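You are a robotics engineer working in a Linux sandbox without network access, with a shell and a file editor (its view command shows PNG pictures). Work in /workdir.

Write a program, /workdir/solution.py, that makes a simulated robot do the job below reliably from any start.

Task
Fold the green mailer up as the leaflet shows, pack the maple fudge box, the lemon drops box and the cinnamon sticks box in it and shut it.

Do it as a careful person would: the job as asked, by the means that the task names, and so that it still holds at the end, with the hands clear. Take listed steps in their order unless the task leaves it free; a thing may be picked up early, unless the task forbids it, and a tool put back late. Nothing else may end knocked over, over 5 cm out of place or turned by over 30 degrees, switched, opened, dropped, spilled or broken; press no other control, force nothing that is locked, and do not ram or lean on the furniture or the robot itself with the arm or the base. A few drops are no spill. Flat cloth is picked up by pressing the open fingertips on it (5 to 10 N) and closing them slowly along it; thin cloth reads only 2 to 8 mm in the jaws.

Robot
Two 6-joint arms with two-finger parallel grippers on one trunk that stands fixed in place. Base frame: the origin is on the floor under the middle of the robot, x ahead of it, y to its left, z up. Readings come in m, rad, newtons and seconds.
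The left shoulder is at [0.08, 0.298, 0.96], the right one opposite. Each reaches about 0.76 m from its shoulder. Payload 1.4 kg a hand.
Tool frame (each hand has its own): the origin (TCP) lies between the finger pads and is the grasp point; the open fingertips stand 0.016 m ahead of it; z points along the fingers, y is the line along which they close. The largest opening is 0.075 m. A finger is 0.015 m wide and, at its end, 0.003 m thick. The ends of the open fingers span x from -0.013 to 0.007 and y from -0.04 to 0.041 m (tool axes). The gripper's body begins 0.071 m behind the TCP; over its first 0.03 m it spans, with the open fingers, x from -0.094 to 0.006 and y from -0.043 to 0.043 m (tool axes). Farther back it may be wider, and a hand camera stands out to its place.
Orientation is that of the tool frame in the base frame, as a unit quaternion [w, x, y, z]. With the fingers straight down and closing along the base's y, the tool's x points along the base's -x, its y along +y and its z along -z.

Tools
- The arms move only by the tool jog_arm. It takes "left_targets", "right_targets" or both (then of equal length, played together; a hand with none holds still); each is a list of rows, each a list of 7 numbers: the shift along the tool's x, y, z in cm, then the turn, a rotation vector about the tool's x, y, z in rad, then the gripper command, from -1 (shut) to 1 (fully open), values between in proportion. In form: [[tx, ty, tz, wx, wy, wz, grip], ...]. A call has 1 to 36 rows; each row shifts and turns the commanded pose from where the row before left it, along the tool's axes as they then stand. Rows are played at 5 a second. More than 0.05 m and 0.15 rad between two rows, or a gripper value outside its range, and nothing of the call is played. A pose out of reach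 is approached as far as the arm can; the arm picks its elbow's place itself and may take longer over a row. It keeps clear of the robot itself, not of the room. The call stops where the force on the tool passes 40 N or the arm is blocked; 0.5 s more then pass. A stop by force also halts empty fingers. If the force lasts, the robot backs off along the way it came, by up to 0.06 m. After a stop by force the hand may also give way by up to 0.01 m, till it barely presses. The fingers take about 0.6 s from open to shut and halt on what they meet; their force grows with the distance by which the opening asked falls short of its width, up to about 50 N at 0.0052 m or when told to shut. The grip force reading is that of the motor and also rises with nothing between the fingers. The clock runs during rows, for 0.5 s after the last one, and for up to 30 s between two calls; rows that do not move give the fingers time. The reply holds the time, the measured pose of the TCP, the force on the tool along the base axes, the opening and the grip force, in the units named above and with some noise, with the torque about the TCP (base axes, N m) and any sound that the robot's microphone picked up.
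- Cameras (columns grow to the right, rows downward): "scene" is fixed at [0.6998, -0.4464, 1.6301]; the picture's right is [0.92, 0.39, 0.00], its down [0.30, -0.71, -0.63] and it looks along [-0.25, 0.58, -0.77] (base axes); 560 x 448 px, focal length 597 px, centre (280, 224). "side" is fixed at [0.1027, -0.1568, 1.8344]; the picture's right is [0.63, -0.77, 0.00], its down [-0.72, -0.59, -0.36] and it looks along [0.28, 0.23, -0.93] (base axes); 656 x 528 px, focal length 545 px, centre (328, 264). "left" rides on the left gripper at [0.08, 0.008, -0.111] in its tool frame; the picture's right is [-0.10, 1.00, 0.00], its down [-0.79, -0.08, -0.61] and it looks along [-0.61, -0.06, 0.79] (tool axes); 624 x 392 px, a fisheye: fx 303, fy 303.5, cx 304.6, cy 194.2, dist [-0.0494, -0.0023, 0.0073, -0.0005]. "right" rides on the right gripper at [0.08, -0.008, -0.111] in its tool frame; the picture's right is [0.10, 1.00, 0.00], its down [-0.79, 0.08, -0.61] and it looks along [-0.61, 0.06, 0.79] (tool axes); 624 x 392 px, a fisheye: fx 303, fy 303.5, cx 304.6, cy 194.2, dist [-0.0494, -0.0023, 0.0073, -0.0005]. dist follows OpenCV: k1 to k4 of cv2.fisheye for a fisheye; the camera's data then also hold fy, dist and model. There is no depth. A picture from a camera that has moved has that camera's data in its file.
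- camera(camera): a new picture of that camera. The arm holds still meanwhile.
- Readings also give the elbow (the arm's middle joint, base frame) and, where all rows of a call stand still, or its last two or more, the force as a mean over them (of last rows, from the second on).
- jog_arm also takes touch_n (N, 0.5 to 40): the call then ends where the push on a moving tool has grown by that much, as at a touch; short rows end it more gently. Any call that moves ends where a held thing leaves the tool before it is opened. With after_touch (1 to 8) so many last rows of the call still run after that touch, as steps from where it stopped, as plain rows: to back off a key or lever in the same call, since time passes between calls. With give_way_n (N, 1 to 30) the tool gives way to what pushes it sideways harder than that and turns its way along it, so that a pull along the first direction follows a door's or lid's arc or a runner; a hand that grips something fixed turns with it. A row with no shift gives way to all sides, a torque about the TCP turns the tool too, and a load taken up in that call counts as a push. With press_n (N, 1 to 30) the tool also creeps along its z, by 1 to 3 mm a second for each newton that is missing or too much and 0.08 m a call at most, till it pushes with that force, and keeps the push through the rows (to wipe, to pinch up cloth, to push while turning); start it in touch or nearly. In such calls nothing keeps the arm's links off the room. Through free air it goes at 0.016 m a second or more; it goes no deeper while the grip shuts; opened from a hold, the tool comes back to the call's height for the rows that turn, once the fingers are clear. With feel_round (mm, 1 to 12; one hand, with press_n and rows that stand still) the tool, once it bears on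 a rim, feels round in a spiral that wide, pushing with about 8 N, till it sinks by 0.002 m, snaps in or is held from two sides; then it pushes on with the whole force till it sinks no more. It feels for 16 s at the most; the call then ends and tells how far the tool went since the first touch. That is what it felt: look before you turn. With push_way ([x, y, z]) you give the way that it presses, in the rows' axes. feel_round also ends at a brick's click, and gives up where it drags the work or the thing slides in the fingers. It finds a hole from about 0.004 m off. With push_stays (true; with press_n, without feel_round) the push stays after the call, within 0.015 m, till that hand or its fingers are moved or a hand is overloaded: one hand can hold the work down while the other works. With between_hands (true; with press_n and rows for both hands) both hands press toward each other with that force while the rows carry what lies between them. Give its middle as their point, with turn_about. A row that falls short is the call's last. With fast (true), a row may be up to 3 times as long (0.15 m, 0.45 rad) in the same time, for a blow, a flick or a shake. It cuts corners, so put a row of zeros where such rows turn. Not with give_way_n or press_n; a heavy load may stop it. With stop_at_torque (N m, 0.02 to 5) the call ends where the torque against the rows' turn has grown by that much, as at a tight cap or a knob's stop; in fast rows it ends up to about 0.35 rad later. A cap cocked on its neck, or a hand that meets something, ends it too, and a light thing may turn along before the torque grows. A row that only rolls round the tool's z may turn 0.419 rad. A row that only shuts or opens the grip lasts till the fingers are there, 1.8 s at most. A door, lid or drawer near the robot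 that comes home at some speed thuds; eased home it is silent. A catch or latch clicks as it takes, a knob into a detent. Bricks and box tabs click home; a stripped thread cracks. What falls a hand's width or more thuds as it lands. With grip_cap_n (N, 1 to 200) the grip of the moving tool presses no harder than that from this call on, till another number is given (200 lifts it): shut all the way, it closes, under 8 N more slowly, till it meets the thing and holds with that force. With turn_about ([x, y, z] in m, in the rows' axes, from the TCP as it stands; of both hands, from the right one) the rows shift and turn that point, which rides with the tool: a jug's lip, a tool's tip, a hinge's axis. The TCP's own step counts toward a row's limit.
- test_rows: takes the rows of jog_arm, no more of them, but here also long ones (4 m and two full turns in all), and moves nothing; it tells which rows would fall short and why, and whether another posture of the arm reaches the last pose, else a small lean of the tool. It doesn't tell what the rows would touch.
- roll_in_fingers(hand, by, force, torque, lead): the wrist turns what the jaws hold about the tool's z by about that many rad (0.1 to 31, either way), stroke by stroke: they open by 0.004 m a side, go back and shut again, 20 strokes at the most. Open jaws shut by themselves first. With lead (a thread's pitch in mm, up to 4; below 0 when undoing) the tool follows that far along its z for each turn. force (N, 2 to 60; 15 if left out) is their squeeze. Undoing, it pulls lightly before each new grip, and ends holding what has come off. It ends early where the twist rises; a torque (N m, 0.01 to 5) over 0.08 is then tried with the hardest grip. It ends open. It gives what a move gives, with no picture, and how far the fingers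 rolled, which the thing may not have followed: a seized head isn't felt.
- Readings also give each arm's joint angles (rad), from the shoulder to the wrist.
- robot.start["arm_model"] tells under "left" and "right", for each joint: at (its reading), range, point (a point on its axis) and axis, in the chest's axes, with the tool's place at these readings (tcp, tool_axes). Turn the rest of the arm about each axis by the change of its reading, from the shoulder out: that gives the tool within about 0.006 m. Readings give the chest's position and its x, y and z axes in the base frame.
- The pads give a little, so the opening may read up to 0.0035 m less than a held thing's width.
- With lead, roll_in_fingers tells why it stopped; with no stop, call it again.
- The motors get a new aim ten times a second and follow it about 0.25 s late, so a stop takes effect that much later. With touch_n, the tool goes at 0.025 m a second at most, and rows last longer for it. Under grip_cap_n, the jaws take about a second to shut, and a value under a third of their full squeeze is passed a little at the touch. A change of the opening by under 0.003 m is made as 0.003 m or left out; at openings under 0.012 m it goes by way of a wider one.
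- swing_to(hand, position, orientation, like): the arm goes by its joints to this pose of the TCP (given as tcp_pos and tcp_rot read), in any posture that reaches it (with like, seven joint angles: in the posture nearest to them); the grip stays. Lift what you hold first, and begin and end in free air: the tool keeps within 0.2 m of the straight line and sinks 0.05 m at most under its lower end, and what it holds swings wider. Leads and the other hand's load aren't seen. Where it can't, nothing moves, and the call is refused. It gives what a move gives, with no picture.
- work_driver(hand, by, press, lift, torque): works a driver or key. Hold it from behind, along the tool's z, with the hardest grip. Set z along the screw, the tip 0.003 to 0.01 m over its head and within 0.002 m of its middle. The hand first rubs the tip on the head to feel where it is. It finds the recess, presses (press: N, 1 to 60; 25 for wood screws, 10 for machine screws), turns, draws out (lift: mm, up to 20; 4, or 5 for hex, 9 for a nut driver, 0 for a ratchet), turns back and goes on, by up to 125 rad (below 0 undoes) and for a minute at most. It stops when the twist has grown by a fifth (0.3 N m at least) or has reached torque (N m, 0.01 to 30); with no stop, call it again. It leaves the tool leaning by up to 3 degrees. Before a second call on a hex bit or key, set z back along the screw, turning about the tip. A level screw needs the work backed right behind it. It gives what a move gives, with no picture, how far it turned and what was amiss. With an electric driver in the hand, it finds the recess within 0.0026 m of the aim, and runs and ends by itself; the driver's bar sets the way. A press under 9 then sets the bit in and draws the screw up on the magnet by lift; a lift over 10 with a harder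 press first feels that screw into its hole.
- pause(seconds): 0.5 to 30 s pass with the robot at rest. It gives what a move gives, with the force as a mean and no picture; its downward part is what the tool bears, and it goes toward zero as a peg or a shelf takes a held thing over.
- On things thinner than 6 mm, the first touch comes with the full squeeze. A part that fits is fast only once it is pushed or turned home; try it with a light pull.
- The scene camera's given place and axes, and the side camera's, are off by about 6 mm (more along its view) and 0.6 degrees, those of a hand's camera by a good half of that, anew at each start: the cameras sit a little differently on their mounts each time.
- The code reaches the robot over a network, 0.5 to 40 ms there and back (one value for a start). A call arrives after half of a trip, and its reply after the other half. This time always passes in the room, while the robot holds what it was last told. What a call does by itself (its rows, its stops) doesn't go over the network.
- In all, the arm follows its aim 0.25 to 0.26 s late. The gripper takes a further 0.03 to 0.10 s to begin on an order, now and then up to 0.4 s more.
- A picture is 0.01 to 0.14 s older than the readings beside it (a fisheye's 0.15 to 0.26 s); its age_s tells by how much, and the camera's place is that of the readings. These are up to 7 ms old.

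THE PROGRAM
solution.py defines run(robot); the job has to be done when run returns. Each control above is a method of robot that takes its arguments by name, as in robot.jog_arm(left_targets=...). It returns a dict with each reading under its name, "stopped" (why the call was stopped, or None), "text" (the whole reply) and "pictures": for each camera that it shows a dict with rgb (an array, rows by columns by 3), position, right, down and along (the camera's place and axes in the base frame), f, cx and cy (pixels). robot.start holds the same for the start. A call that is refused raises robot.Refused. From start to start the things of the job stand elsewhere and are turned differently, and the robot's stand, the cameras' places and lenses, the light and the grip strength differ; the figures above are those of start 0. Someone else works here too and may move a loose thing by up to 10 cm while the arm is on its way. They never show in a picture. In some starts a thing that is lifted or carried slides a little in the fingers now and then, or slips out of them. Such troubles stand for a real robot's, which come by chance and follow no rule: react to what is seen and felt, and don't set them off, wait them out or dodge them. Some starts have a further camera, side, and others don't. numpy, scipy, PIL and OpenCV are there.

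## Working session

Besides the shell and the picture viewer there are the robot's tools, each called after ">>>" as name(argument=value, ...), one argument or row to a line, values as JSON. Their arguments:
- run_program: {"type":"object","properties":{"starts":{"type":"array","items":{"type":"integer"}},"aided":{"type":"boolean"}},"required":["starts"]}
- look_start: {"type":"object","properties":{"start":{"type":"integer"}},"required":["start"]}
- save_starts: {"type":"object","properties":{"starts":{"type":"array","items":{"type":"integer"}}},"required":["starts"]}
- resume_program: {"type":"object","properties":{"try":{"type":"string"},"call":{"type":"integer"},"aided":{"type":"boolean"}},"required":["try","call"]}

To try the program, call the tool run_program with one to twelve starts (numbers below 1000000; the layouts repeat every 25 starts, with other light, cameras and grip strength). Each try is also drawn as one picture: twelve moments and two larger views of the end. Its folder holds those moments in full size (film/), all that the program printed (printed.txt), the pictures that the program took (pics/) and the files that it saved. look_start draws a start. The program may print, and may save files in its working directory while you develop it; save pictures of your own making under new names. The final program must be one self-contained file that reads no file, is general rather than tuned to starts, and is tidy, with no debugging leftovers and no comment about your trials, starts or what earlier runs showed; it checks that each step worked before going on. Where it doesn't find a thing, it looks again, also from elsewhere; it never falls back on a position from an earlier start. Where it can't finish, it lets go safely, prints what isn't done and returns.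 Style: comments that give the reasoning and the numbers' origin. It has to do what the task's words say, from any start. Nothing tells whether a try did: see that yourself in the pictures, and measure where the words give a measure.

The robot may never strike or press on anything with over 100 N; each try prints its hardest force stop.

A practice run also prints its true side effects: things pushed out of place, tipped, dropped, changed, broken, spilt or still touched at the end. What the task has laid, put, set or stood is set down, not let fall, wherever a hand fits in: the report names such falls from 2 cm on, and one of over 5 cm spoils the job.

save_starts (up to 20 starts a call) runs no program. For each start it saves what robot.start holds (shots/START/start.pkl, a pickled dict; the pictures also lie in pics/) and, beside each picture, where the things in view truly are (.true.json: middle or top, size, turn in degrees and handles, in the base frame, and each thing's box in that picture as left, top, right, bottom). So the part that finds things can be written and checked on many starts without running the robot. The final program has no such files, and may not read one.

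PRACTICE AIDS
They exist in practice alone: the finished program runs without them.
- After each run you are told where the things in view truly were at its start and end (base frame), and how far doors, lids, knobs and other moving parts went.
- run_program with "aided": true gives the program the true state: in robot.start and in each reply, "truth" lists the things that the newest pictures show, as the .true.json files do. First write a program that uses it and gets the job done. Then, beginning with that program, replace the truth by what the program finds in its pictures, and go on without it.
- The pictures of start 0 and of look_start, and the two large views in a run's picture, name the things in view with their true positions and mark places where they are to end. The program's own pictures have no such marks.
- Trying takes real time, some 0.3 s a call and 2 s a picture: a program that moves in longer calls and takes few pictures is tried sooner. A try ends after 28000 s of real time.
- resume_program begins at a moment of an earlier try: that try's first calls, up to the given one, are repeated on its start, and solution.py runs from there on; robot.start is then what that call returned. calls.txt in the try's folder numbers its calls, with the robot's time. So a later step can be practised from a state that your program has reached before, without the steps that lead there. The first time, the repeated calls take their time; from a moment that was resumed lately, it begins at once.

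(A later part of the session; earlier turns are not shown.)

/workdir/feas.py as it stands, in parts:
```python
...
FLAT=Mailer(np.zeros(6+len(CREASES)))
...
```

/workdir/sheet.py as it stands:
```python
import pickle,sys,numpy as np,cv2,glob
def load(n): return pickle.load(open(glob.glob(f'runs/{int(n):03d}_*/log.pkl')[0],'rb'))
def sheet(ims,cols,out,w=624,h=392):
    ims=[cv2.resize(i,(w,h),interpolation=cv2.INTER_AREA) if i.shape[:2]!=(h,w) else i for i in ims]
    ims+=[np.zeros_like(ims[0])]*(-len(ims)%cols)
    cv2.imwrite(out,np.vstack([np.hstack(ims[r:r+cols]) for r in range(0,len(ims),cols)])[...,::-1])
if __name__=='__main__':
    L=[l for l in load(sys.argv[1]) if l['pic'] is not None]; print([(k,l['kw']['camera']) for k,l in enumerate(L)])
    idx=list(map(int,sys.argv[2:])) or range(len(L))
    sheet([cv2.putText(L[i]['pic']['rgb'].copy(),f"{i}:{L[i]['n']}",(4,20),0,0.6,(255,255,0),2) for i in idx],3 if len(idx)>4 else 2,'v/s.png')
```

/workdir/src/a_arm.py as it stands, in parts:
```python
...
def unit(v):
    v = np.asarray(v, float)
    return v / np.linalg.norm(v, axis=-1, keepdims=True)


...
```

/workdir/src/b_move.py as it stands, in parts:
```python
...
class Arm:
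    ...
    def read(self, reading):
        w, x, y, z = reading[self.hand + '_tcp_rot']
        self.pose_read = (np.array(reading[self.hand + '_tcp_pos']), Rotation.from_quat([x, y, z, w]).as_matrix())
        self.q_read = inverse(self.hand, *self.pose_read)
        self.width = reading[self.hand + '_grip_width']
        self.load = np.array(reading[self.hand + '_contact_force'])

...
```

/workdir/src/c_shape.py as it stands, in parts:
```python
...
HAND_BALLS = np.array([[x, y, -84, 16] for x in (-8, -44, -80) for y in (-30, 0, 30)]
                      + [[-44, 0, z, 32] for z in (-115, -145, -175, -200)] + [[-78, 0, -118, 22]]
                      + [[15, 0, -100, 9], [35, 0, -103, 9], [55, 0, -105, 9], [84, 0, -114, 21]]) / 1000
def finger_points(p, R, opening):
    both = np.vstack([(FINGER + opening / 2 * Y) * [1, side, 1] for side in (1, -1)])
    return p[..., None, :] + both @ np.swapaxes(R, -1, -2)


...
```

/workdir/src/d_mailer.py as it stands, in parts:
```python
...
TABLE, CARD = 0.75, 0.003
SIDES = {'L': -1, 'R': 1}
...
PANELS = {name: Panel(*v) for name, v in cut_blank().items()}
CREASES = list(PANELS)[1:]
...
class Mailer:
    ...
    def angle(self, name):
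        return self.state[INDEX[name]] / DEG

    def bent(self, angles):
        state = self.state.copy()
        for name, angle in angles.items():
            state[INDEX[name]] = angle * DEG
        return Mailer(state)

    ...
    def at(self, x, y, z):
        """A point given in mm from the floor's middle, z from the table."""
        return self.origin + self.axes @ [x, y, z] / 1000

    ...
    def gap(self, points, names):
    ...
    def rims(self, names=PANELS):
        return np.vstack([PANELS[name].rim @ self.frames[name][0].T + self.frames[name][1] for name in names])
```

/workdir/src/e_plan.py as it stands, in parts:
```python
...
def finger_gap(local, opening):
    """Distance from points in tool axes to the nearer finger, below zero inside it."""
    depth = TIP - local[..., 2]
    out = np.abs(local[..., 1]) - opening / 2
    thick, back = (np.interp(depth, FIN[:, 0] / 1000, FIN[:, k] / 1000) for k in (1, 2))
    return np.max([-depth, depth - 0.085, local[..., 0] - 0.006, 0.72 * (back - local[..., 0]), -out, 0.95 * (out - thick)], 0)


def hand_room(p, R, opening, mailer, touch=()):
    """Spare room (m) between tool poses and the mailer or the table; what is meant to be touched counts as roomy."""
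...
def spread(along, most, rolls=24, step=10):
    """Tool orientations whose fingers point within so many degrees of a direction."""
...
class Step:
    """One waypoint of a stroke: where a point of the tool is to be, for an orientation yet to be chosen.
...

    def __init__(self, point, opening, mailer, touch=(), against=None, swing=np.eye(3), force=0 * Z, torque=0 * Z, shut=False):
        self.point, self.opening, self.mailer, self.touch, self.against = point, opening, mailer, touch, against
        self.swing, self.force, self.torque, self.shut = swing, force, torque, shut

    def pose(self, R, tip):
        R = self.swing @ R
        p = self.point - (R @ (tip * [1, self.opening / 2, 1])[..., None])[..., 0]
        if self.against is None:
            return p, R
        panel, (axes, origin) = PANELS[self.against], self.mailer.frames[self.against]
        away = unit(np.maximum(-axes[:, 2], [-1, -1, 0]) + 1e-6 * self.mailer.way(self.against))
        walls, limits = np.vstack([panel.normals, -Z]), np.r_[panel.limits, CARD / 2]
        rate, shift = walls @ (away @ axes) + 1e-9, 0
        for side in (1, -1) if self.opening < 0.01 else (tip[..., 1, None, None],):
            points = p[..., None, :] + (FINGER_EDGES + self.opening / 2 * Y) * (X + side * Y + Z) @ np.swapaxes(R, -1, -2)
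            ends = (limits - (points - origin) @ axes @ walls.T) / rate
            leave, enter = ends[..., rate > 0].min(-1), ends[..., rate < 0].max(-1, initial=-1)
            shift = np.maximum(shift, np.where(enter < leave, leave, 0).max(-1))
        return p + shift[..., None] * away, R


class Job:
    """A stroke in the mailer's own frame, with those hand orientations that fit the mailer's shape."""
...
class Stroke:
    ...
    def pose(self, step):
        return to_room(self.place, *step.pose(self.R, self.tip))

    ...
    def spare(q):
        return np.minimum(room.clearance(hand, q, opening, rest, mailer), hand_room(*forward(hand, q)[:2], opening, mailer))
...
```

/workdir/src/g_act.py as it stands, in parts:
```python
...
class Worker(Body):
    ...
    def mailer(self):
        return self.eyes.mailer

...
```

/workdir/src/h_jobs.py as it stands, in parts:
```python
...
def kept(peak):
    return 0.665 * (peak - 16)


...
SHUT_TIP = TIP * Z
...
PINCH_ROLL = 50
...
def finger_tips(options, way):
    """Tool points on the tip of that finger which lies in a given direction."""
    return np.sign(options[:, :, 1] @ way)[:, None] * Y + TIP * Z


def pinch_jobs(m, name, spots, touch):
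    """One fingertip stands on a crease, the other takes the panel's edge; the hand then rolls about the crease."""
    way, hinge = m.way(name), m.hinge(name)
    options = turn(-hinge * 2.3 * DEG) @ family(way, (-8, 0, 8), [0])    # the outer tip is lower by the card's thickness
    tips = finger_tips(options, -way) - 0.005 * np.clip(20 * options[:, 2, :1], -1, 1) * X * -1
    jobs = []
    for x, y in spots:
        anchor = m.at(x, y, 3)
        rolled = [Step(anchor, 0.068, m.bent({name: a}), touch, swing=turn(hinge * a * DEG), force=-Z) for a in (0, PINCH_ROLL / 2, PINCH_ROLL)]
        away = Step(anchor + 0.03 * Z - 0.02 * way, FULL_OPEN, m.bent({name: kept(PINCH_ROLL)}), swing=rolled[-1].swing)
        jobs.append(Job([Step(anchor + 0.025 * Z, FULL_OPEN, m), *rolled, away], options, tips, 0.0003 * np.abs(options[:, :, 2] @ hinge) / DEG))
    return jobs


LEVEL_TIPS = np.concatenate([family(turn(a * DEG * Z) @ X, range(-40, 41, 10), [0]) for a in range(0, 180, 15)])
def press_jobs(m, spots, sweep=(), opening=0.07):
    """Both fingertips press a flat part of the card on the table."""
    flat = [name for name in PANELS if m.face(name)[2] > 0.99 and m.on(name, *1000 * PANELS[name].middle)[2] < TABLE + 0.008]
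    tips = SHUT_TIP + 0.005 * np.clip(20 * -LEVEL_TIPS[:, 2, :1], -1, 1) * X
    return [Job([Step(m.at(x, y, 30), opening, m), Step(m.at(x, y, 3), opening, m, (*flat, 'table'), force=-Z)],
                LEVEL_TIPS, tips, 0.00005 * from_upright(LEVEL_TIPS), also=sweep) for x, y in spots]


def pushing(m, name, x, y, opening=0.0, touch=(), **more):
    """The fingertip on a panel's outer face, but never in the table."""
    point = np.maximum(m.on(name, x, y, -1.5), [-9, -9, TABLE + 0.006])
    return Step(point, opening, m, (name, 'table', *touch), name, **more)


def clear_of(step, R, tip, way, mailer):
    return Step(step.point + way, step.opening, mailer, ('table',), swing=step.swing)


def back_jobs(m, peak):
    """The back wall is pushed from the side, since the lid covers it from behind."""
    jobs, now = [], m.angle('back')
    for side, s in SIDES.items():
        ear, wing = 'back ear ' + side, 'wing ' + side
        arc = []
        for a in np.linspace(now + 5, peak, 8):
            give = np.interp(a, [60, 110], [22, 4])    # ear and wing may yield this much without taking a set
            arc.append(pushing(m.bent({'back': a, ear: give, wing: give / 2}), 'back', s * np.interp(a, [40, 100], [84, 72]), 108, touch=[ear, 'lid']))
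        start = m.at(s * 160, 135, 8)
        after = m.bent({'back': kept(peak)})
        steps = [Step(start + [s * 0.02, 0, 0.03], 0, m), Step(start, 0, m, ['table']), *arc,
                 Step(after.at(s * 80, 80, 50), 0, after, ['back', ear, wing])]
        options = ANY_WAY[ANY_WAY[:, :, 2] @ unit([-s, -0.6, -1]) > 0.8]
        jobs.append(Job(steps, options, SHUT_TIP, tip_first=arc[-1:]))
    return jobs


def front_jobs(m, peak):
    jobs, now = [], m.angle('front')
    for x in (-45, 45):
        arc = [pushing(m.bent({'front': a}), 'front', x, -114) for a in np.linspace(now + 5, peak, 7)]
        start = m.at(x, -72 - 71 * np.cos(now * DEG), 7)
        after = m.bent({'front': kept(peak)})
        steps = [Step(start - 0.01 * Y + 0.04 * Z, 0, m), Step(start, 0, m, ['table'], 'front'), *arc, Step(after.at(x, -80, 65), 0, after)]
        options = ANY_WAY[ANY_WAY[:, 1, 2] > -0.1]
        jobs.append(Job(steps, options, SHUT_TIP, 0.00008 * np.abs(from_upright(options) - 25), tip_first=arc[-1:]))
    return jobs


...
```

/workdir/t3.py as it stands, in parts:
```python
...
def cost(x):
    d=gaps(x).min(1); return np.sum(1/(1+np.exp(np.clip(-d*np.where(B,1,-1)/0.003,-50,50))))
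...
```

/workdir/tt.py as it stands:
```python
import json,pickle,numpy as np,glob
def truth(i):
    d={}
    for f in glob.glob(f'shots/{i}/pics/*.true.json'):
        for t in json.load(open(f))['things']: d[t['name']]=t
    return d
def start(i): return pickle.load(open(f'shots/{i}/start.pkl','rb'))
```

```bash
cd /workdir && cat >> lib.py <<'E'
_JI=Job.__init__
def _ji(self,steps,options,tips,*a,**k):
    self.all=(options,np.broadcast_to(tips,(len(options),3))); _JI(self,steps,options,tips,*a,**k)
Job.__init__=_ji
def why(job,n=3):
    O,T=job.all; S=np.array([hand_room(*s.pose(O,T),s.opening,s.mailer,s.touch) for s in job.steps]); print('best per step',(S.max(1)*1000).round(0))
    for k in np.argsort(-S.min(0))[:n]:
        print(' z',O[k][:,2].round(2),'x',O[k][:,0].round(2),(S[:,k]*1000).round(0))
        s=job.steps[S[:,k].argmin()]; p,R=s.pose(O[k],T[k]); c=p+HAND_BALLS[:,:3]@R.T; f=finger_points(p,R,s.opening)
        out={}
        for nme in PANELS:
            a=(s.mailer.gap(c,[nme])-HAND_BALLS[:,3]); b=min(s.mailer.gap(f,[nme]).min(),finger_gap((s.mailer.rims([nme])-p)@R,s.opening).min())
            if a.min()<0.008: out[nme+' ball%d'%a.argmin()]=round(a.min()*1000)
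            if b<0.004: out[nme]=round(b*1000)
        print('   ',out,'table',round((f[:,2].min()-TABLE)*1000),round(((c[:,2]-HAND_BALLS[:,3]).min()-TABLE)*1000))
E
cat > t8.py <<'E'
from feas import *
m=FLAT
why(back_jobs(m.bent({'back':22}),145)[0])
m=m.bent({'back':84})
why(pinch_jobs(m,'front',[(-45,-56.6)],('front','floor','table'))[0],2)
m=m.bent({'front':88,**{n:78 for n in CREASES if 'ear' in n}})
for y in (-44,-25): why(pinch_jobs(m,'inner R',[(170,y)],('inner R','top R','outer R','table'))[0],2)
E
python t8.py
```

```text
best per step [36. 21.  1.  3.  6. 11. 14. 14. 14. 14. 24.]
 z [ 0.8  -0.33 -0.5 ] x [0.48 0.85 0.21] [26. -4. -2. -5. -8.  0.  2.  4.  3.  7.  8.]
    {'back': 2, 'back ear L': -5, 'wing L ball2': -6, 'wing L': -1} table 40 38
 z [ 0.85 -0.16 -0.5 ] x [0.27 0.95 0.16] [30. -0. -3. -3. -5. -7. -4. -4. -8. -8. -2.]
    {'back': 1, 'back ear L': -1, 'wing L': -8} table 35 34
 z [ 0.72 -0.48 -0.5 ] x [0.66 0.71 0.26] [22. -8. -5. -9. -8.  8. 10. 11. 10. 11. 15.]
    {'back': 1, 'lid': 4, 'back ear L': -1, 'wing L ball2': 1, 'wing L': -9} table 26 25
best per step [ 22.  14.  13. -28. -14.]
 z [ 0.14  0.04 -0.99] x [ 0.99 -0.01  0.14] [ 21.  13.  13. -28. -14.]
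    {'floor': -1, 'front': -1, 'wing L ball12': -26} table 0 49
 z [ 0.    0.04 -1.  ] x [1. 0. 0.] [ 22.  14.  13. -30. -25.]
    {'floor': -1, 'front': -1, 'lid ball12': -24, 'tuck ball12': -20, 'wing L ball12': -28} table 1 57
best per step [22. 14. 13. -3. -6.]
 z [-0.04  0.14 -0.99] x [0.01 0.99 0.14] [21. 13. 13. -3. -6.]
    {'front': -6, 'front ear R': -6} table 30 81
 z [-0.04  0.   -1.  ] x [0. 1. 0.] [ 22.  14.   7. -11. -11.]
    {'front': -11, 'front ear R': -11} table 31 90
best per step [ 22.  14.  12. -10. -10.]
 z [-0.04  0.   -1.  ] x [ 0. -1.  0.] [  7.  14.  -7. -12. -10.]
    {'back ball8': -4, 'back': 1, 'lid ball13': -3, 'front ear R ball2': -6, 'front ear R': -6, 'back ear R ball8': -10, 'back ear R': -7, 'wing R ball13': -8, 'outer R': 0, 'top R': -1, 'inner R': -1} table 1 57
 z [-0.04  0.14 -0.99] x [0.01 0.99 0.14] [ 21.  13.  12. -10. -12.]
    {'front': -10, 'front ear R': -12} table 30 81
```

```bash
cd /workdir && python - <<'E'
s=open('src/h_jobs.py').read()
s=s.replace("give = np.interp(a, [60, 110], [22, 4])","give = np.interp(a, [80, 125], [28, 6])").replace("wing: give / 2}","wing: give}").replace("touch=[ear, 'lid']","touch=[ear, wing, 'lid']")
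s=s.replace("def pinch_jobs(m, name, spots, touch):","def pinch_jobs(m, name, spots, touch, roll=PINCH_ROLL):").replace("(0, PINCH_ROLL / 2, PINCH_ROLL)","(0, roll / 2, roll)").replace("kept(PINCH_ROLL)","kept(roll)")
s=s.replace("tips = finger_tips(options, -way) - 0.005 * np.clip(20 * options[:, 2, :1], -1, 1) * X * -1","tips = finger_tips(options, -way) + lowest_corner(options)")
s=s.replace("SHUT_TIP + 0.005 * np.clip(20 * -LEVEL_TIPS[:, 2, :1], -1, 1) * X","SHUT_TIP + lowest_corner(LEVEL_TIPS)")
s=s.replace("def pinch_jobs(",'''def lowest_corner(options):
    return 0.005 * np.clip(-20 * options[:, 2, :1], -1, 1) * X


def pinch_jobs(''')
open('src/h_jobs.py','w').write(s)
E
cat > t8.py <<'E'
from feas import *
m=FLAT
J=back_jobs(m.bent({'back':22}),145); print([len(j.options) for j in J]); why(J[0],6)
j=J[0]
for k in np.argsort(j.cost-j.spare)[:12]: print(j.options[k][:,2].round(2),j.options[k][:,0].round(2),round(j.spare[k]*1000),round(j.cost[k]*1000,1),[round(1000*np.linalg.norm(p[k]+R[k]@SHUT_TIP-s.point)) for (p,R),s in zip(j.poses,j.steps)])
m=m.bent({'back':84,'front':88,**{n:78 for n in CREASES if 'ear' in n}})
for roll in (50,42,35):
  print(roll,[(len(j.options),round(1000*(j.spare-j.cost).max(initial=-1),1)) for j in pinch_jobs(m,'inner R',[(170,y) for y in (-46,-35,-25,0,20)],('inner R','top R','outer R','table'),roll)])
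E
python t8.py
```

```text
[1, 1]
best per step [36. 21. 13. 14. 14. 15. 15. 15. 14. 14. 24.]
 z [ 0.87  0.01 -0.5 ] x [ 0.08 -0.99  0.12] [27.  3.  4.  1.  2. 14. 14. 14. 11. 14.  7.]
    {'back': 0, 'back ear L': 1, 'wing L ball0': 3, 'wing L': 3} table 33 35
 z [ 0.85 -0.16 -0.5 ] x [0.27 0.95 0.16] [30. -0.  8.  6. -0.  4.  1.  6.  3. 12. -2.]
    {'back ear L': -8, 'wing L ball2': 0, 'wing L': 3} table 47 46
 z [ 0.87  0.01 -0.5 ] x [-0.05 -0.99 -0.11] [27. 13.  3. -0. -3. 10. 14. 14. 14. 14. -1.]
    {'back': 2, 'back ear L': 1, 'wing L ball0': -1, 'wing L': 2} table 43 55
 z [ 0.8  -0.33 -0.5 ] x [ 0.37  0.93 -0.01] [30. 12.  6. -3.  6.  7. 11.  7. 13. 14.  0.]
    {'back': 0, 'back ear L': -5, 'wing L ball2': -1, 'wing L': 3} table 34 44
 z [ 0.85  0.19 -0.5 ] x [ 0.31 -0.94  0.17] [29. -1. 13.  5. -1.  7. 14.  8.  2. 12. -4.]
    {'back ear L': 0, 'wing L ball0': -2, 'wing L': 0} table 47 45
 z [ 0.8  -0.33 -0.5 ] x [0.48 0.85 0.21] [26. -4.  8.  2.  4. 13. 13. 13. 12. 13.  8.]
    {} table 2 0
[ 0.87  0.01 -0.5 ] [ 0.08 -0.99  0.12] 1 2.4 [0, 0, 22, 16, 13, 9, 7, 6, 6, 5, 0]
50 [(0, np.float64(-1000.0)), (0, np.float64(-1000.0)), (0, np.float64(-1000.0)), (0, np.float64(-1000.0)), (0, np.float64(-1000.0))]
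42 [(0, np.float64(-1000.0)), (0, np.float64(-1000.0)), (0, np.float64(-1000.0)), (0, np.float64(-1000.0)), (0, np.float64(-1000.0))]
35 [(4, np.float64(5.0)), (3, np.float64(1.6)), (2, np.float64(-0.9)), (0, np.float64(-1000.0)), (0, np.float64(-1000.0))]
```

```bash
cd /workdir && python - <<'E'
s=open('src/e_plan.py').read()
s=s.replace("swing=np.eye(3), force=0 * Z, torque=0 * Z, shut=False):","swing=np.eye(3),\n                 force=0 * Z, torque=0 * Z, shut=False, back=0.0):")
s=s.replace("self.swing, self.force, self.torque, self.shut = swing, force, torque, shut","self.swing, self.force, self.torque, self.shut, self.back = swing, force, torque, shut, back\n\n    def but(self, **changes):\n        return Step(**{**vars(self), **changes})")
s=s.replace("            return p, R\n        panel,","            return p - self.back * R[..., 2], R\n        panel,").replace("return p + shift[..., None] * away, R","return p + shift[..., None] * away - self.back * R[..., 2], R")
open('src/e_plan.py','w').write(s)
s=open('src/h_jobs.py').read()
a=s.index('def clear_of'); b=s.index('def front_jobs')
s=s[:a]+'''def back_jobs(m, peak):
    """The back wall is pushed from the side, since the lid covers it from behind."""
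    jobs, now, after = [], m.angle('back'), m.bent({'back': kept(peak)})
    for side, s in SIDES.items():
        ear, wing = 'back ear ' + side, 'wing ' + side

        def push(a):
            give = np.interp(a, [85, 130], [36, 6])    # ear and wing yield to the finger's side, while the wall is still light
            return pushing(m.bent({'back': a, ear: give, wing: give}), 'back', s * np.interp(a, [40, 100], [84, 74]), 108, touch=[ear, wing, 'lid'])
        arc = [push(a) for a in np.linspace(now + 8, peak, 8)]
        start, ease = Step(m.at(s * 165, 118, 8), 0, m, ['table', ear]), push(kept(peak) + 10)
        steps = [start.but(back=0.04, touch=()), start, *arc, ease, ease.but(back=0.12, mailer=after, against=None)]
        options = spread(unit([-s, -0.3, -0.75]), 21, 24, 7)
        jobs.append(Job(steps, options, SHUT_TIP, tip_first=arc[-1:]))
    return jobs


'''+s[b:]
open('src/h_jobs.py','w').write(s)
E
cat >> feas.py <<'E'
E
cat > t8.py <<'E'
from feas import *
m=FLAT
J=back_jobs(m.bent({'back':22}),145); print([len(j.options) for j in J]); why(J[0],2)
j=J[0]
for k in np.argsort(j.cost-j.spare)[:14]: print(j.options[k][:,2].round(2),j.options[k][:,0].round(2),round(j.spare[k]*1000),round(j.cost[k]*1000,1),[round(1000*np.linalg.norm(p[k]+R[k]@SHUT_TIP-s.point)) for (p,R),s in zip(j.poses,j.steps)])
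E
python t8.py
```

```text
[15, 17]
best per step [39. 21. 13. 15. 15. 16. 15. 15. 14. 14. 15. 56.]
 z [ 0.89  0.08 -0.44] x [ 0.07 -1.   -0.03] [23.  6. 12.  8. 10. 14. 14. 14. 14. 14. 14. 42.]
    {} table 6 10
 z [ 0.89  0.08 -0.44] x [-0.04 -0.96 -0.27] [22.  9.  5.  8.  6. 14. 14. 14. 14. 14. 14. 40.]
    {'back': 1, 'back ear L': -1, 'wing L ball6': 7} table 22 30
[ 0.89  0.08 -0.44] [ 0.07 -1.   -0.03] 6 2.7 [40, 0, 19, 15, 12, 10, 7, 7, 6, 5, 7, 120]
[ 0.89  0.08 -0.44] [-0.04 -0.96 -0.27] 5 3.0 [40, 0, 17, 15, 13, 11, 8, 6, 6, 6, 8, 120]
[ 0.79 -0.43 -0.44] [ 0.48  0.88 -0.01] 4 2.0 [40, 0, 13, 12, 11, 10, 8, 5, 5, 4, 8, 120]
[ 0.87 -0.02 -0.5 ] [-0.02 -1.    0.02] 4 2.6 [40, 0, 19, 15, 11, 8, 6, 6, 6, 5, 6, 120]
[ 0.9  -0.11 -0.41] [-0.2  -0.97 -0.17] 3 2.8 [40, 0, 14, 12, 10, 8, 6, 6, 6, 6, 6, 120]
[ 0.84 -0.23 -0.48] [ 0.19  0.97 -0.13] 2 2.1 [40, 0, 20, 17, 16, 15, 14, 9, 7, 4, 14, 120]
[ 0.83  0.12 -0.54] [ 0.24 -0.96  0.14] 2 2.3 [40, 0, 22, 18, 15, 10, 9, 7, 6, 5, 9, 120]
[ 0.84 -0.23 -0.48] [0.32 0.94 0.1 ] 2 2.8 [40, 0, 17, 13, 13, 13, 12, 10, 7, 6, 12, 120]
[ 0.9  -0.23 -0.37] [ 0.09  0.93 -0.36] 1 1.7 [40, 0, 23, 17, 15, 15, 13, 10, 7, 3, 13, 120]
[ 0.79 -0.33 -0.52] [0.41 0.91 0.03] 1 2.1 [40, 0, 17, 13, 12, 11, 10, 7, 5, 4, 10, 120]
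[ 0.86 -0.35 -0.38] [ 0.29  0.94 -0.19] 1 2.0 [40, 0, 19, 13, 12, 11, 9, 8, 6, 4, 9, 120]
[ 0.78 -0.23 -0.58] [0.47 0.84 0.29] 1 2.4 [40, 0, 12, 12, 12, 12, 12, 9, 6, 5, 12, 120]
[ 0.87 -0.02 -0.5 ] [-0.15 -0.97 -0.21] 1 2.9 [40, 0, 18, 13, 12, 9, 6, 6, 6, 6, 6, 120]
[ 0.9  -0.11 -0.41] [-0.29 -0.87 -0.39] 0 3.0 [40, 0, 12, 9, 10, 8, 6, 6, 6, 6, 6, 120]
```

```bash
cd /workdir; ls -la . src runs; cat mk.sh; wc -l src/*
```

```text
.:
total 240
drwxr-xr-x  9 agent agent   4096 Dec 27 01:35 .
drwxr-xr-x 22 root  root    4096 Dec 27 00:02 ..
-rw-r--r--  1 agent agent   1350 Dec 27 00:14 an1.py
-rw-r--r--  1 agent agent   2676 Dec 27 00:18 an2.py
-rw-r--r--  1 agent agent   1354 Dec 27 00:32 an3.py
-rw-r--r--  1 agent agent   3660 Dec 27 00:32 an4.py
-rw-r--r--  1 agent agent   1300 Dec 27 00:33 an5.py
-rw-r--r--  1 agent agent    783 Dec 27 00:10 cam.py
-rw-r--r--  1 agent agent   1417 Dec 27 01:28 feas.py
-rw-r--r--  1 agent agent    890 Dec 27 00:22 lg.py
-rw-r--r--  1 agent agent   1473 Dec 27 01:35 lib.py
-rw-r--r--  1 agent agent    620 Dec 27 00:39 map.py
-rw-r--r--  1 agent agent    259 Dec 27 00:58 mk.sh
drwxr-xr-x  2 agent agent   4096 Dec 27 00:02 pics
drwxr-xr-x 20 agent agent   4096 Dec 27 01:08 runs
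-rw-r--r--  1 agent agent    756 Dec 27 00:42 sheet.py
drwxr-xr-x 42 agent agent   4096 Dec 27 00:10 shots
-rw-r--r--  1 agent agent 117053 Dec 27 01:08 solution.py
drwxr-xr-x  2 agent agent   4096 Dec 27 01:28 src
drwxr-xr-x  2 agent agent   4096 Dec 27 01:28 src_old1
drwxr-xr-x  3 agent agent   4096 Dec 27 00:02 start0
-rw-r--r--  1 agent agent    718 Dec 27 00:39 t1.py
-rw-r--r--  1 agent agent   1004 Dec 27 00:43 t2.py
-rw-r--r--  1 agent agent   2600 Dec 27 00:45 t3.py
-rw-r--r--  1 agent agent    937 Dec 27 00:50 t4.py
-rw-r--r--  1 agent agent    384 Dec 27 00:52 t5.py
-rw-r--r--  1 agent agent    569 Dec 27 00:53 t6.py
-rw-r--r--  1 agent agent   1606 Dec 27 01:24 t7.py
-rw-r--r--  1 agent agent    362 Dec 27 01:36 t8.py
-rw-r--r--  1 agent agent    257 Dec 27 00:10 tt.py
drwxr-xr-x  2 agent agent   4096 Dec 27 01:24 v

runs:
total 80
drwxr-xr-x 20 agent agent 4096 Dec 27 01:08 .
drwxr-xr-x  9 agent agent 4096 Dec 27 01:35 ..
drwxr-xr-x  4 agent agent 4096 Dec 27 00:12 003_start9
drwxr-xr-x  4 agent agent 4096 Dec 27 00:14 004_start9
drwxr-xr-x  4 agent agent 4096 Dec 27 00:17 005_start9
drwxr-xr-x  4 agent agent 4096 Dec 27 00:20 006_start9
drwxr-xr-x  4 agent agent 4096 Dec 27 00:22 007_start9
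drwxr-xr-x  4 agent agent 4096 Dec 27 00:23 008_start9
drwxr-xr-x  4 agent agent 4096 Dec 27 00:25 009_start9
drwxr-xr-x  4 agent agent 4096 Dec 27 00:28 010_start9
drwxr-xr-x  4 agent agent 4096 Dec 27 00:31 011_start9
drwxr-xr-x  4 agent agent 4096 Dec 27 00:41 012_start9
drwxr-xr-x  4 agent agent 4096 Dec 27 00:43 013_start9
drwxr-xr-x  4 agent agent 4096 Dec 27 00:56 014_start4
drwxr-xr-x  4 agent agent 4096 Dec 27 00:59 015_start4
drwxr-xr-x  3 agent agent 4096 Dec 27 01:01 016_start4
drwxr-xr-x  4 agent agent 4096 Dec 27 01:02 017_start4
drwxr-xr-x  4 agent agent 4096 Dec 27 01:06 018_start4
drwxr-xr-x  3 agent agent 4096 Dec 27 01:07 019_start4
drwxr-xr-x  3 agent agent 4096 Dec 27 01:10 020_start4

src:
total 160
drwxr-xr-x 2 agent agent  4096 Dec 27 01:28 .
drwxr-xr-x 9 agent agent  4096 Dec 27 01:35 ..
-rw-r--r-- 1 agent agent  3489 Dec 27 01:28 a_arm.py
-rw-r--r-- 1 agent agent  5129 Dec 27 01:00 b_move.py
-rw-r--r-- 1 agent agent  2442 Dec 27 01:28 c_shape.py
-rw-r--r-- 1 agent agent  5086 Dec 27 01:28 d_mailer.py
-rw-r--r-- 1 agent agent  4520 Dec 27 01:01 dbg.py
-rw-r--r-- 1 agent agent  1320 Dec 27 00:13 e1.py
-rw-r--r-- 1 agent agent  4061 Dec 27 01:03 e10.py
-rw-r--r-- 1 agent agent  4211 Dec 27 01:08 e11.py
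-rw-r--r-- 1 agent agent  1340 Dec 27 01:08 e11_body.txt
-rw-r--r-- 1 agent agent  1968 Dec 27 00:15 e2.py
-rw-r--r-- 1 agent agent  2134 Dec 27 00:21 e3.py
-rw-r--r-- 1 agent agent  2177 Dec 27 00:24 e4.py
-rw-r--r-- 1 agent agent  2442 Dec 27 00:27 e5.py
-rw-r--r-- 1 agent agent  2230 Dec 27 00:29 e6.py
-rw-r--r-- 1 agent agent  1204 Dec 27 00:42 e7.py
-rw-r--r-- 1 agent agent  3541 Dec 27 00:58 e8.py
-rw-r--r-- 1 agent agent  2571 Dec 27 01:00 e9.py
-rw-r--r-- 1 agent agent  2871 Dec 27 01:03 e_common.txt
-rw-r--r-- 1 agent agent 13330 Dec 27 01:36 e_plan.py
-rw-r--r-- 1 agent agent 17011 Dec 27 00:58 f_see.py
-rw-r--r-- 1 agent agent  4247 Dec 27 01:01 g_act.py
-rw-r--r-- 1 agent agent  6506 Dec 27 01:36 h_jobs.py
-rw-r--r-- 1 agent agent  6482 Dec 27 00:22 x_base.py
-rw-r--r-- 1 agent agent  2914 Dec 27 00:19 x_vis.py
# usage: mk.sh exp.py [run ckptname]
cd /workdir; cat src/[a-w]_*.py src/dbg.py $1 > solution.py
if [ -n "$2" ]; then echo "CK='$(base64 -w0 runs/$(printf %03d $2)_*/ck_$3.pkl)'" >> solution.py; fi
python -c "import ast;ast.parse(open('solution.py').read())"
   102 src/a_arm.py
   105 src/b_move.py
    41 src/c_shape.py
   110 src/d_mailer.py
    76 src/dbg.py
    25 src/e1.py
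    58 src/e10.py
    59 src/e11.py
    20 src/e11_body.txt
    31 src/e2.py
    35 src/e3.py
    33 src/e4.py
    39 src/e5.py
    37 src/e6.py
    22 src/e7.py
    51 src/e8.py
    37 src/e9.py
    39 src/e_common.txt
   248 src/e_plan.py
   302 src/f_see.py
    98 src/g_act.py
   125 src/h_jobs.py
   131 src/x_base.py
    51 src/x_vis.py
  1875 total
```

```bash
cd /workdir; cat src/a_arm.py src/b_move.py
```

```text
import itertools
import time

import cv2
import numpy as np
from scipy.ndimage import gaussian_filter, map_coordinates
from scipy.spatial.distance import cdist
from scipy.spatial.transform import Rotation

X, Y, Z = np.eye(3)
HANDS = ('left', 'right')
DEG = np.pi / 180


class Failed(Exception):
    """A step that could not be done."""


def turn(v):
    return cv2.Rodrigues(np.asarray(v, float))[0]


def turn_of(R):
    return Rotation.from_matrix(R).as_rotvec()


def unit(v):
    v = np.asarray(v, float)
    return v / np.linalg.norm(v, axis=-1, keepdims=True)


def dot(a, b):
    return (a * b).sum(-1)


def other(hand):
    return 'left' if hand == 'right' else 'right'


# ---------------------------------------------------------------- the arms
# Link lengths (m) and joint ranges (rad) are those of robot.start["arm_model"].
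# Joints here: azimuth, shoulder, elbow, wrist pitch, wrist lean, roll.
BASE = {'left': np.array([0.06, 0.3, 0.96]), 'right': np.array([0.06, -0.3, 0.96])}
SHOULDER, UPPER, FORE, BEND, WRIST = 0.02, 0.264, 0.2522, 0.24, 0.074
TCP_OFF = np.array([0.044, 0, 0.1663])
Q_LOW = np.array([-2.58, -1.535, 0.30, -1.535, -1.535, -2.059])
Q_HIGH = np.array([2.58, 2.059, 3.054, 1.535, 1.535, 2.059])


def forward(hand, q):
    """TCP, tool axes, and each joint's place and axis, for any stack of joint vectors."""
    q = np.asarray(q, float)
    az, sh, el, pitch, lean, roll = (q[..., i, None] for i in range(6))
    out = np.cos(az) * X + np.sin(az) * Y
    across = np.cos(az) * Y - np.sin(az) * X

    def link(a):
        return np.sin(a) * out + np.cos(a) * Z
    p0 = BASE[hand] + 0 * out
    p1 = p0 + SHOULDER * out
    p2 = p1 + UPPER * link(sh)
    p3 = p2 + FORE * link(sh + el - BEND)
    d, hinge = link(sh + el + pitch), link(sh + el + pitch - np.pi / 2)
    p4 = p3 + WRIST * d
    z = np.cos(lean) * d + np.sin(lean) * across
    x = np.sin(roll) * np.cross(z, hinge) - np.cos(roll) * hinge
    R = np.stack([x, np.cross(z, x), z], -1)
    return (p4 + R @ TCP_OFF, R, np.stack([p0, p1, p2, p3, p4, p4], -2),
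            np.stack([Z + 0 * out, across, across, across, hinge, -z], -2))


def inverse(hand, p, R):
    """Joint vectors for tool poses; out of reach, the elbow falls below its range."""
    x, z = R[..., 0], R[..., 2]
    w = p - R @ TCP_OFF - BASE[hand]
    az = np.arctan2(w[..., 1], w[..., 0])
    out = np.stack([np.cos(az), np.sin(az), 0 * az], -1)
    lean = np.arcsin(np.clip(dot(z, np.cross(Z, out)), -1, 1))
    total = np.arctan2(dot(z, out), z[..., 2]) % (2 * np.pi)
    hinge = np.sin(total)[..., None] * Z - np.cos(total)[..., None] * out
    roll = np.arctan2(dot(x, np.cross(z, hinge)), -dot(x, hinge))
    r = dot(w, out) - WRIST * np.sin(total) - SHOULDER
    h = w[..., 2] - WRIST * np.cos(total)
    bend = np.arccos(np.clip((r * r + h * h - UPPER ** 2 - FORE ** 2) / (2 * UPPER * FORE), -1, 1))
    sh = np.arctan2(r, h) - np.arctan2(FORE * np.sin(bend), UPPER + FORE * np.cos(bend))
    return np.stack([az, sh, bend + BEND, total - sh - bend - BEND, lean, roll], -1)


def jacobian(hand, q):
    p, _, at, axes = forward(hand, q)
    return np.vstack([np.cross(axes, p - at).T, axes.T])


def joint_room(q):
    return np.minimum(q - Q_LOW, Q_HIGH - q).min(-1)


def tool_axes(along, close):
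    """Tool orientation with the fingers along one direction, closing nearest to another."""
    z = unit(along)
    y = unit(close - dot(z, close)[..., None] * z)
    return np.stack([np.cross(y, z), y, z], -1)


# ------------------------------------------------------------------ motion
# Each joint stops short of its aim by a dead band (friction over stiffness), so the
# aim is led by that much in the way the joint moves. A wanted push F is asked for as
# the joint deflection J'F / stiffness, which presses without dragging the tip along.
DEAD_BAND = np.array([0.007, 0.020, 0.018, 0.016, 0.016, 0.016])
PLAY = np.array([2, 0, 0, 6, 6, 9]) / 1000    # a link trails its motor by this much more
SAG = np.array([0, 0.004, 0, 0, 0, 0])
STIFFNESS = np.array([80, 80, 80, 10, 10, 10.])
FULL_OPEN = 0.075
NO_FORCE = np.zeros(6)    # force, and torque about the TCP


def between(a, b, step, angle, least=1):
    """Poses after a, up to b, along the straight line."""
    w = turn_of(a[1].T @ b[1])
    n = int(max(least, np.ceil(np.linalg.norm(b[0] - a[0]) / step), np.ceil(np.linalg.norm(w) / angle)))
    return [(a[0] + (b[0] - a[0]) * k / n, a[1] @ turn(w * k / n)) for k in range(1, n + 1)]


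class Arm:
    """What one arm was last told, and what it was meant to do by that."""

    def __init__(self, hand, reading):
        self.hand, self.opening = hand, FULL_OPEN
        self.error = np.zeros(6)    # true joint angles less those read
        self.read(reading)
        self.restart()

    def read(self, reading):
        w, x, y, z = reading[self.hand + '_tcp_rot']
        self.pose_read = (np.array(reading[self.hand + '_tcp_pos']), Rotation.from_quat([x, y, z, w]).as_matrix())
        self.q_read = inverse(self.hand, *self.pose_read)
        self.width = reading[self.hand + '_grip_width']
        self.load = np.array(reading[self.hand + '_contact_force'])

    def restart(self):
        """At the start and after a stop, the robot counts rows from where the tool stands."""
        self.sent, self.aim = self.pose_read, self.q_read
        self.lead, self.force = np.zeros(6), NO_FORCE
        self.wanted = self.pose()

    def slack(self):
        return PLAY * self.lead / DEAD_BAND

    def joints(self):
        return self.q_read + self.error - self.slack()

    def pose(self):
        return forward(self.hand, self.joints())[:2]

    def rows(self, p, R, opening, force):
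        """The jog rows that bring the tool to a true pose, pushing with a force."""
        q = inverse(self.hand, p, R) - self.error
        aim = q + jacobian(self.hand, q).T @ force / STIFFNESS
        self.lead = np.clip(self.lead + 8 * (aim - self.aim), -DEAD_BAND, DEAD_BAND)
        self.aim, self.wanted, self.opening, self.force = aim, (p, R), opening, force
        goal = forward(self.hand, np.clip(aim + self.lead + self.slack() - SAG, Q_LOW, Q_HIGH))[:2]
        rows = []
        for p1, R1 in between(self.sent, goal, 0.049, 0.149):
            p0, R0 = self.sent
            rows.append([*(100 * R0.T @ (p1 - p0)).tolist(), *turn_of(R0.T @ R1).tolist(),
                         float(np.clip(2 * opening / FULL_OPEN - 1, -1, 1))])
            self.sent = p1, R1
        return rows

    def line(self, p=None, R=None, opening=None, force=NO_FORCE, step=0.03, least=1, start=None):
        """Waypoints along a straight line, with the force changing evenly."""
        p0, R0, open0, f0 = start or (*self.wanted, self.opening, self.force)
        poses = between((p0, R0), (p0 if p is None else p, R0 if R is None else R), step, 0.1, least)
        return [(*pose, open0 if opening is None else opening, f0 + (force - f0) * (k + 1) / len(poses))
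                for k, pose in enumerate(poses)]


class Body:
    def __init__(self, robot):
        self.robot, self.reply = robot, robot.start
        self.arms = {hand: Arm(hand, robot.start) for hand in HANDS}

    def play(self, paths, **options):
        """Plays waypoints of one or both hands; the shorter list waits at its end."""
        n = max(map(len, paths.values()))
        rows = {hand: [] for hand in paths}
        for k in range(n):
            new = {hand: self.arms[hand].rows(*path[min(k, len(path) - 1)]) for hand, path in paths.items()}
            for hand, r in new.items():
                rows[hand] += r + [[0.0] * 6 + r[-1][6:]] * (max(map(len, new.values())) - len(r))
        for k in range(0, max(map(len, rows.values())), 36):
            self.reply = self.robot.jog_arm(**{hand + '_targets': r[k:k + 36] for hand, r in rows.items()}, **options)
            for arm in self.arms.values():
                arm.read(self.reply)
            short = [hand for hand in paths if any(key.startswith(hand + ' hand out of reach') for key in self.reply)]
            if self.reply['stopped'] or short:
                print('Stopped:', self.reply['stopped'] or f'{short[0]} hand out of reach')
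                for hand in paths:
                    self.arms[hand].restart()
                return False
        return True

    def move(self, hand, p=None, R=None, opening=None, force=NO_FORCE, step=0.03, least=1, **options):
        return self.play({hand: self.arms[hand].line(p, R, opening, np.asarray(force, float), step, least)}, **options)

    def picture(self, camera):
        return self.robot.camera(camera=camera)['pictures'][camera]
```

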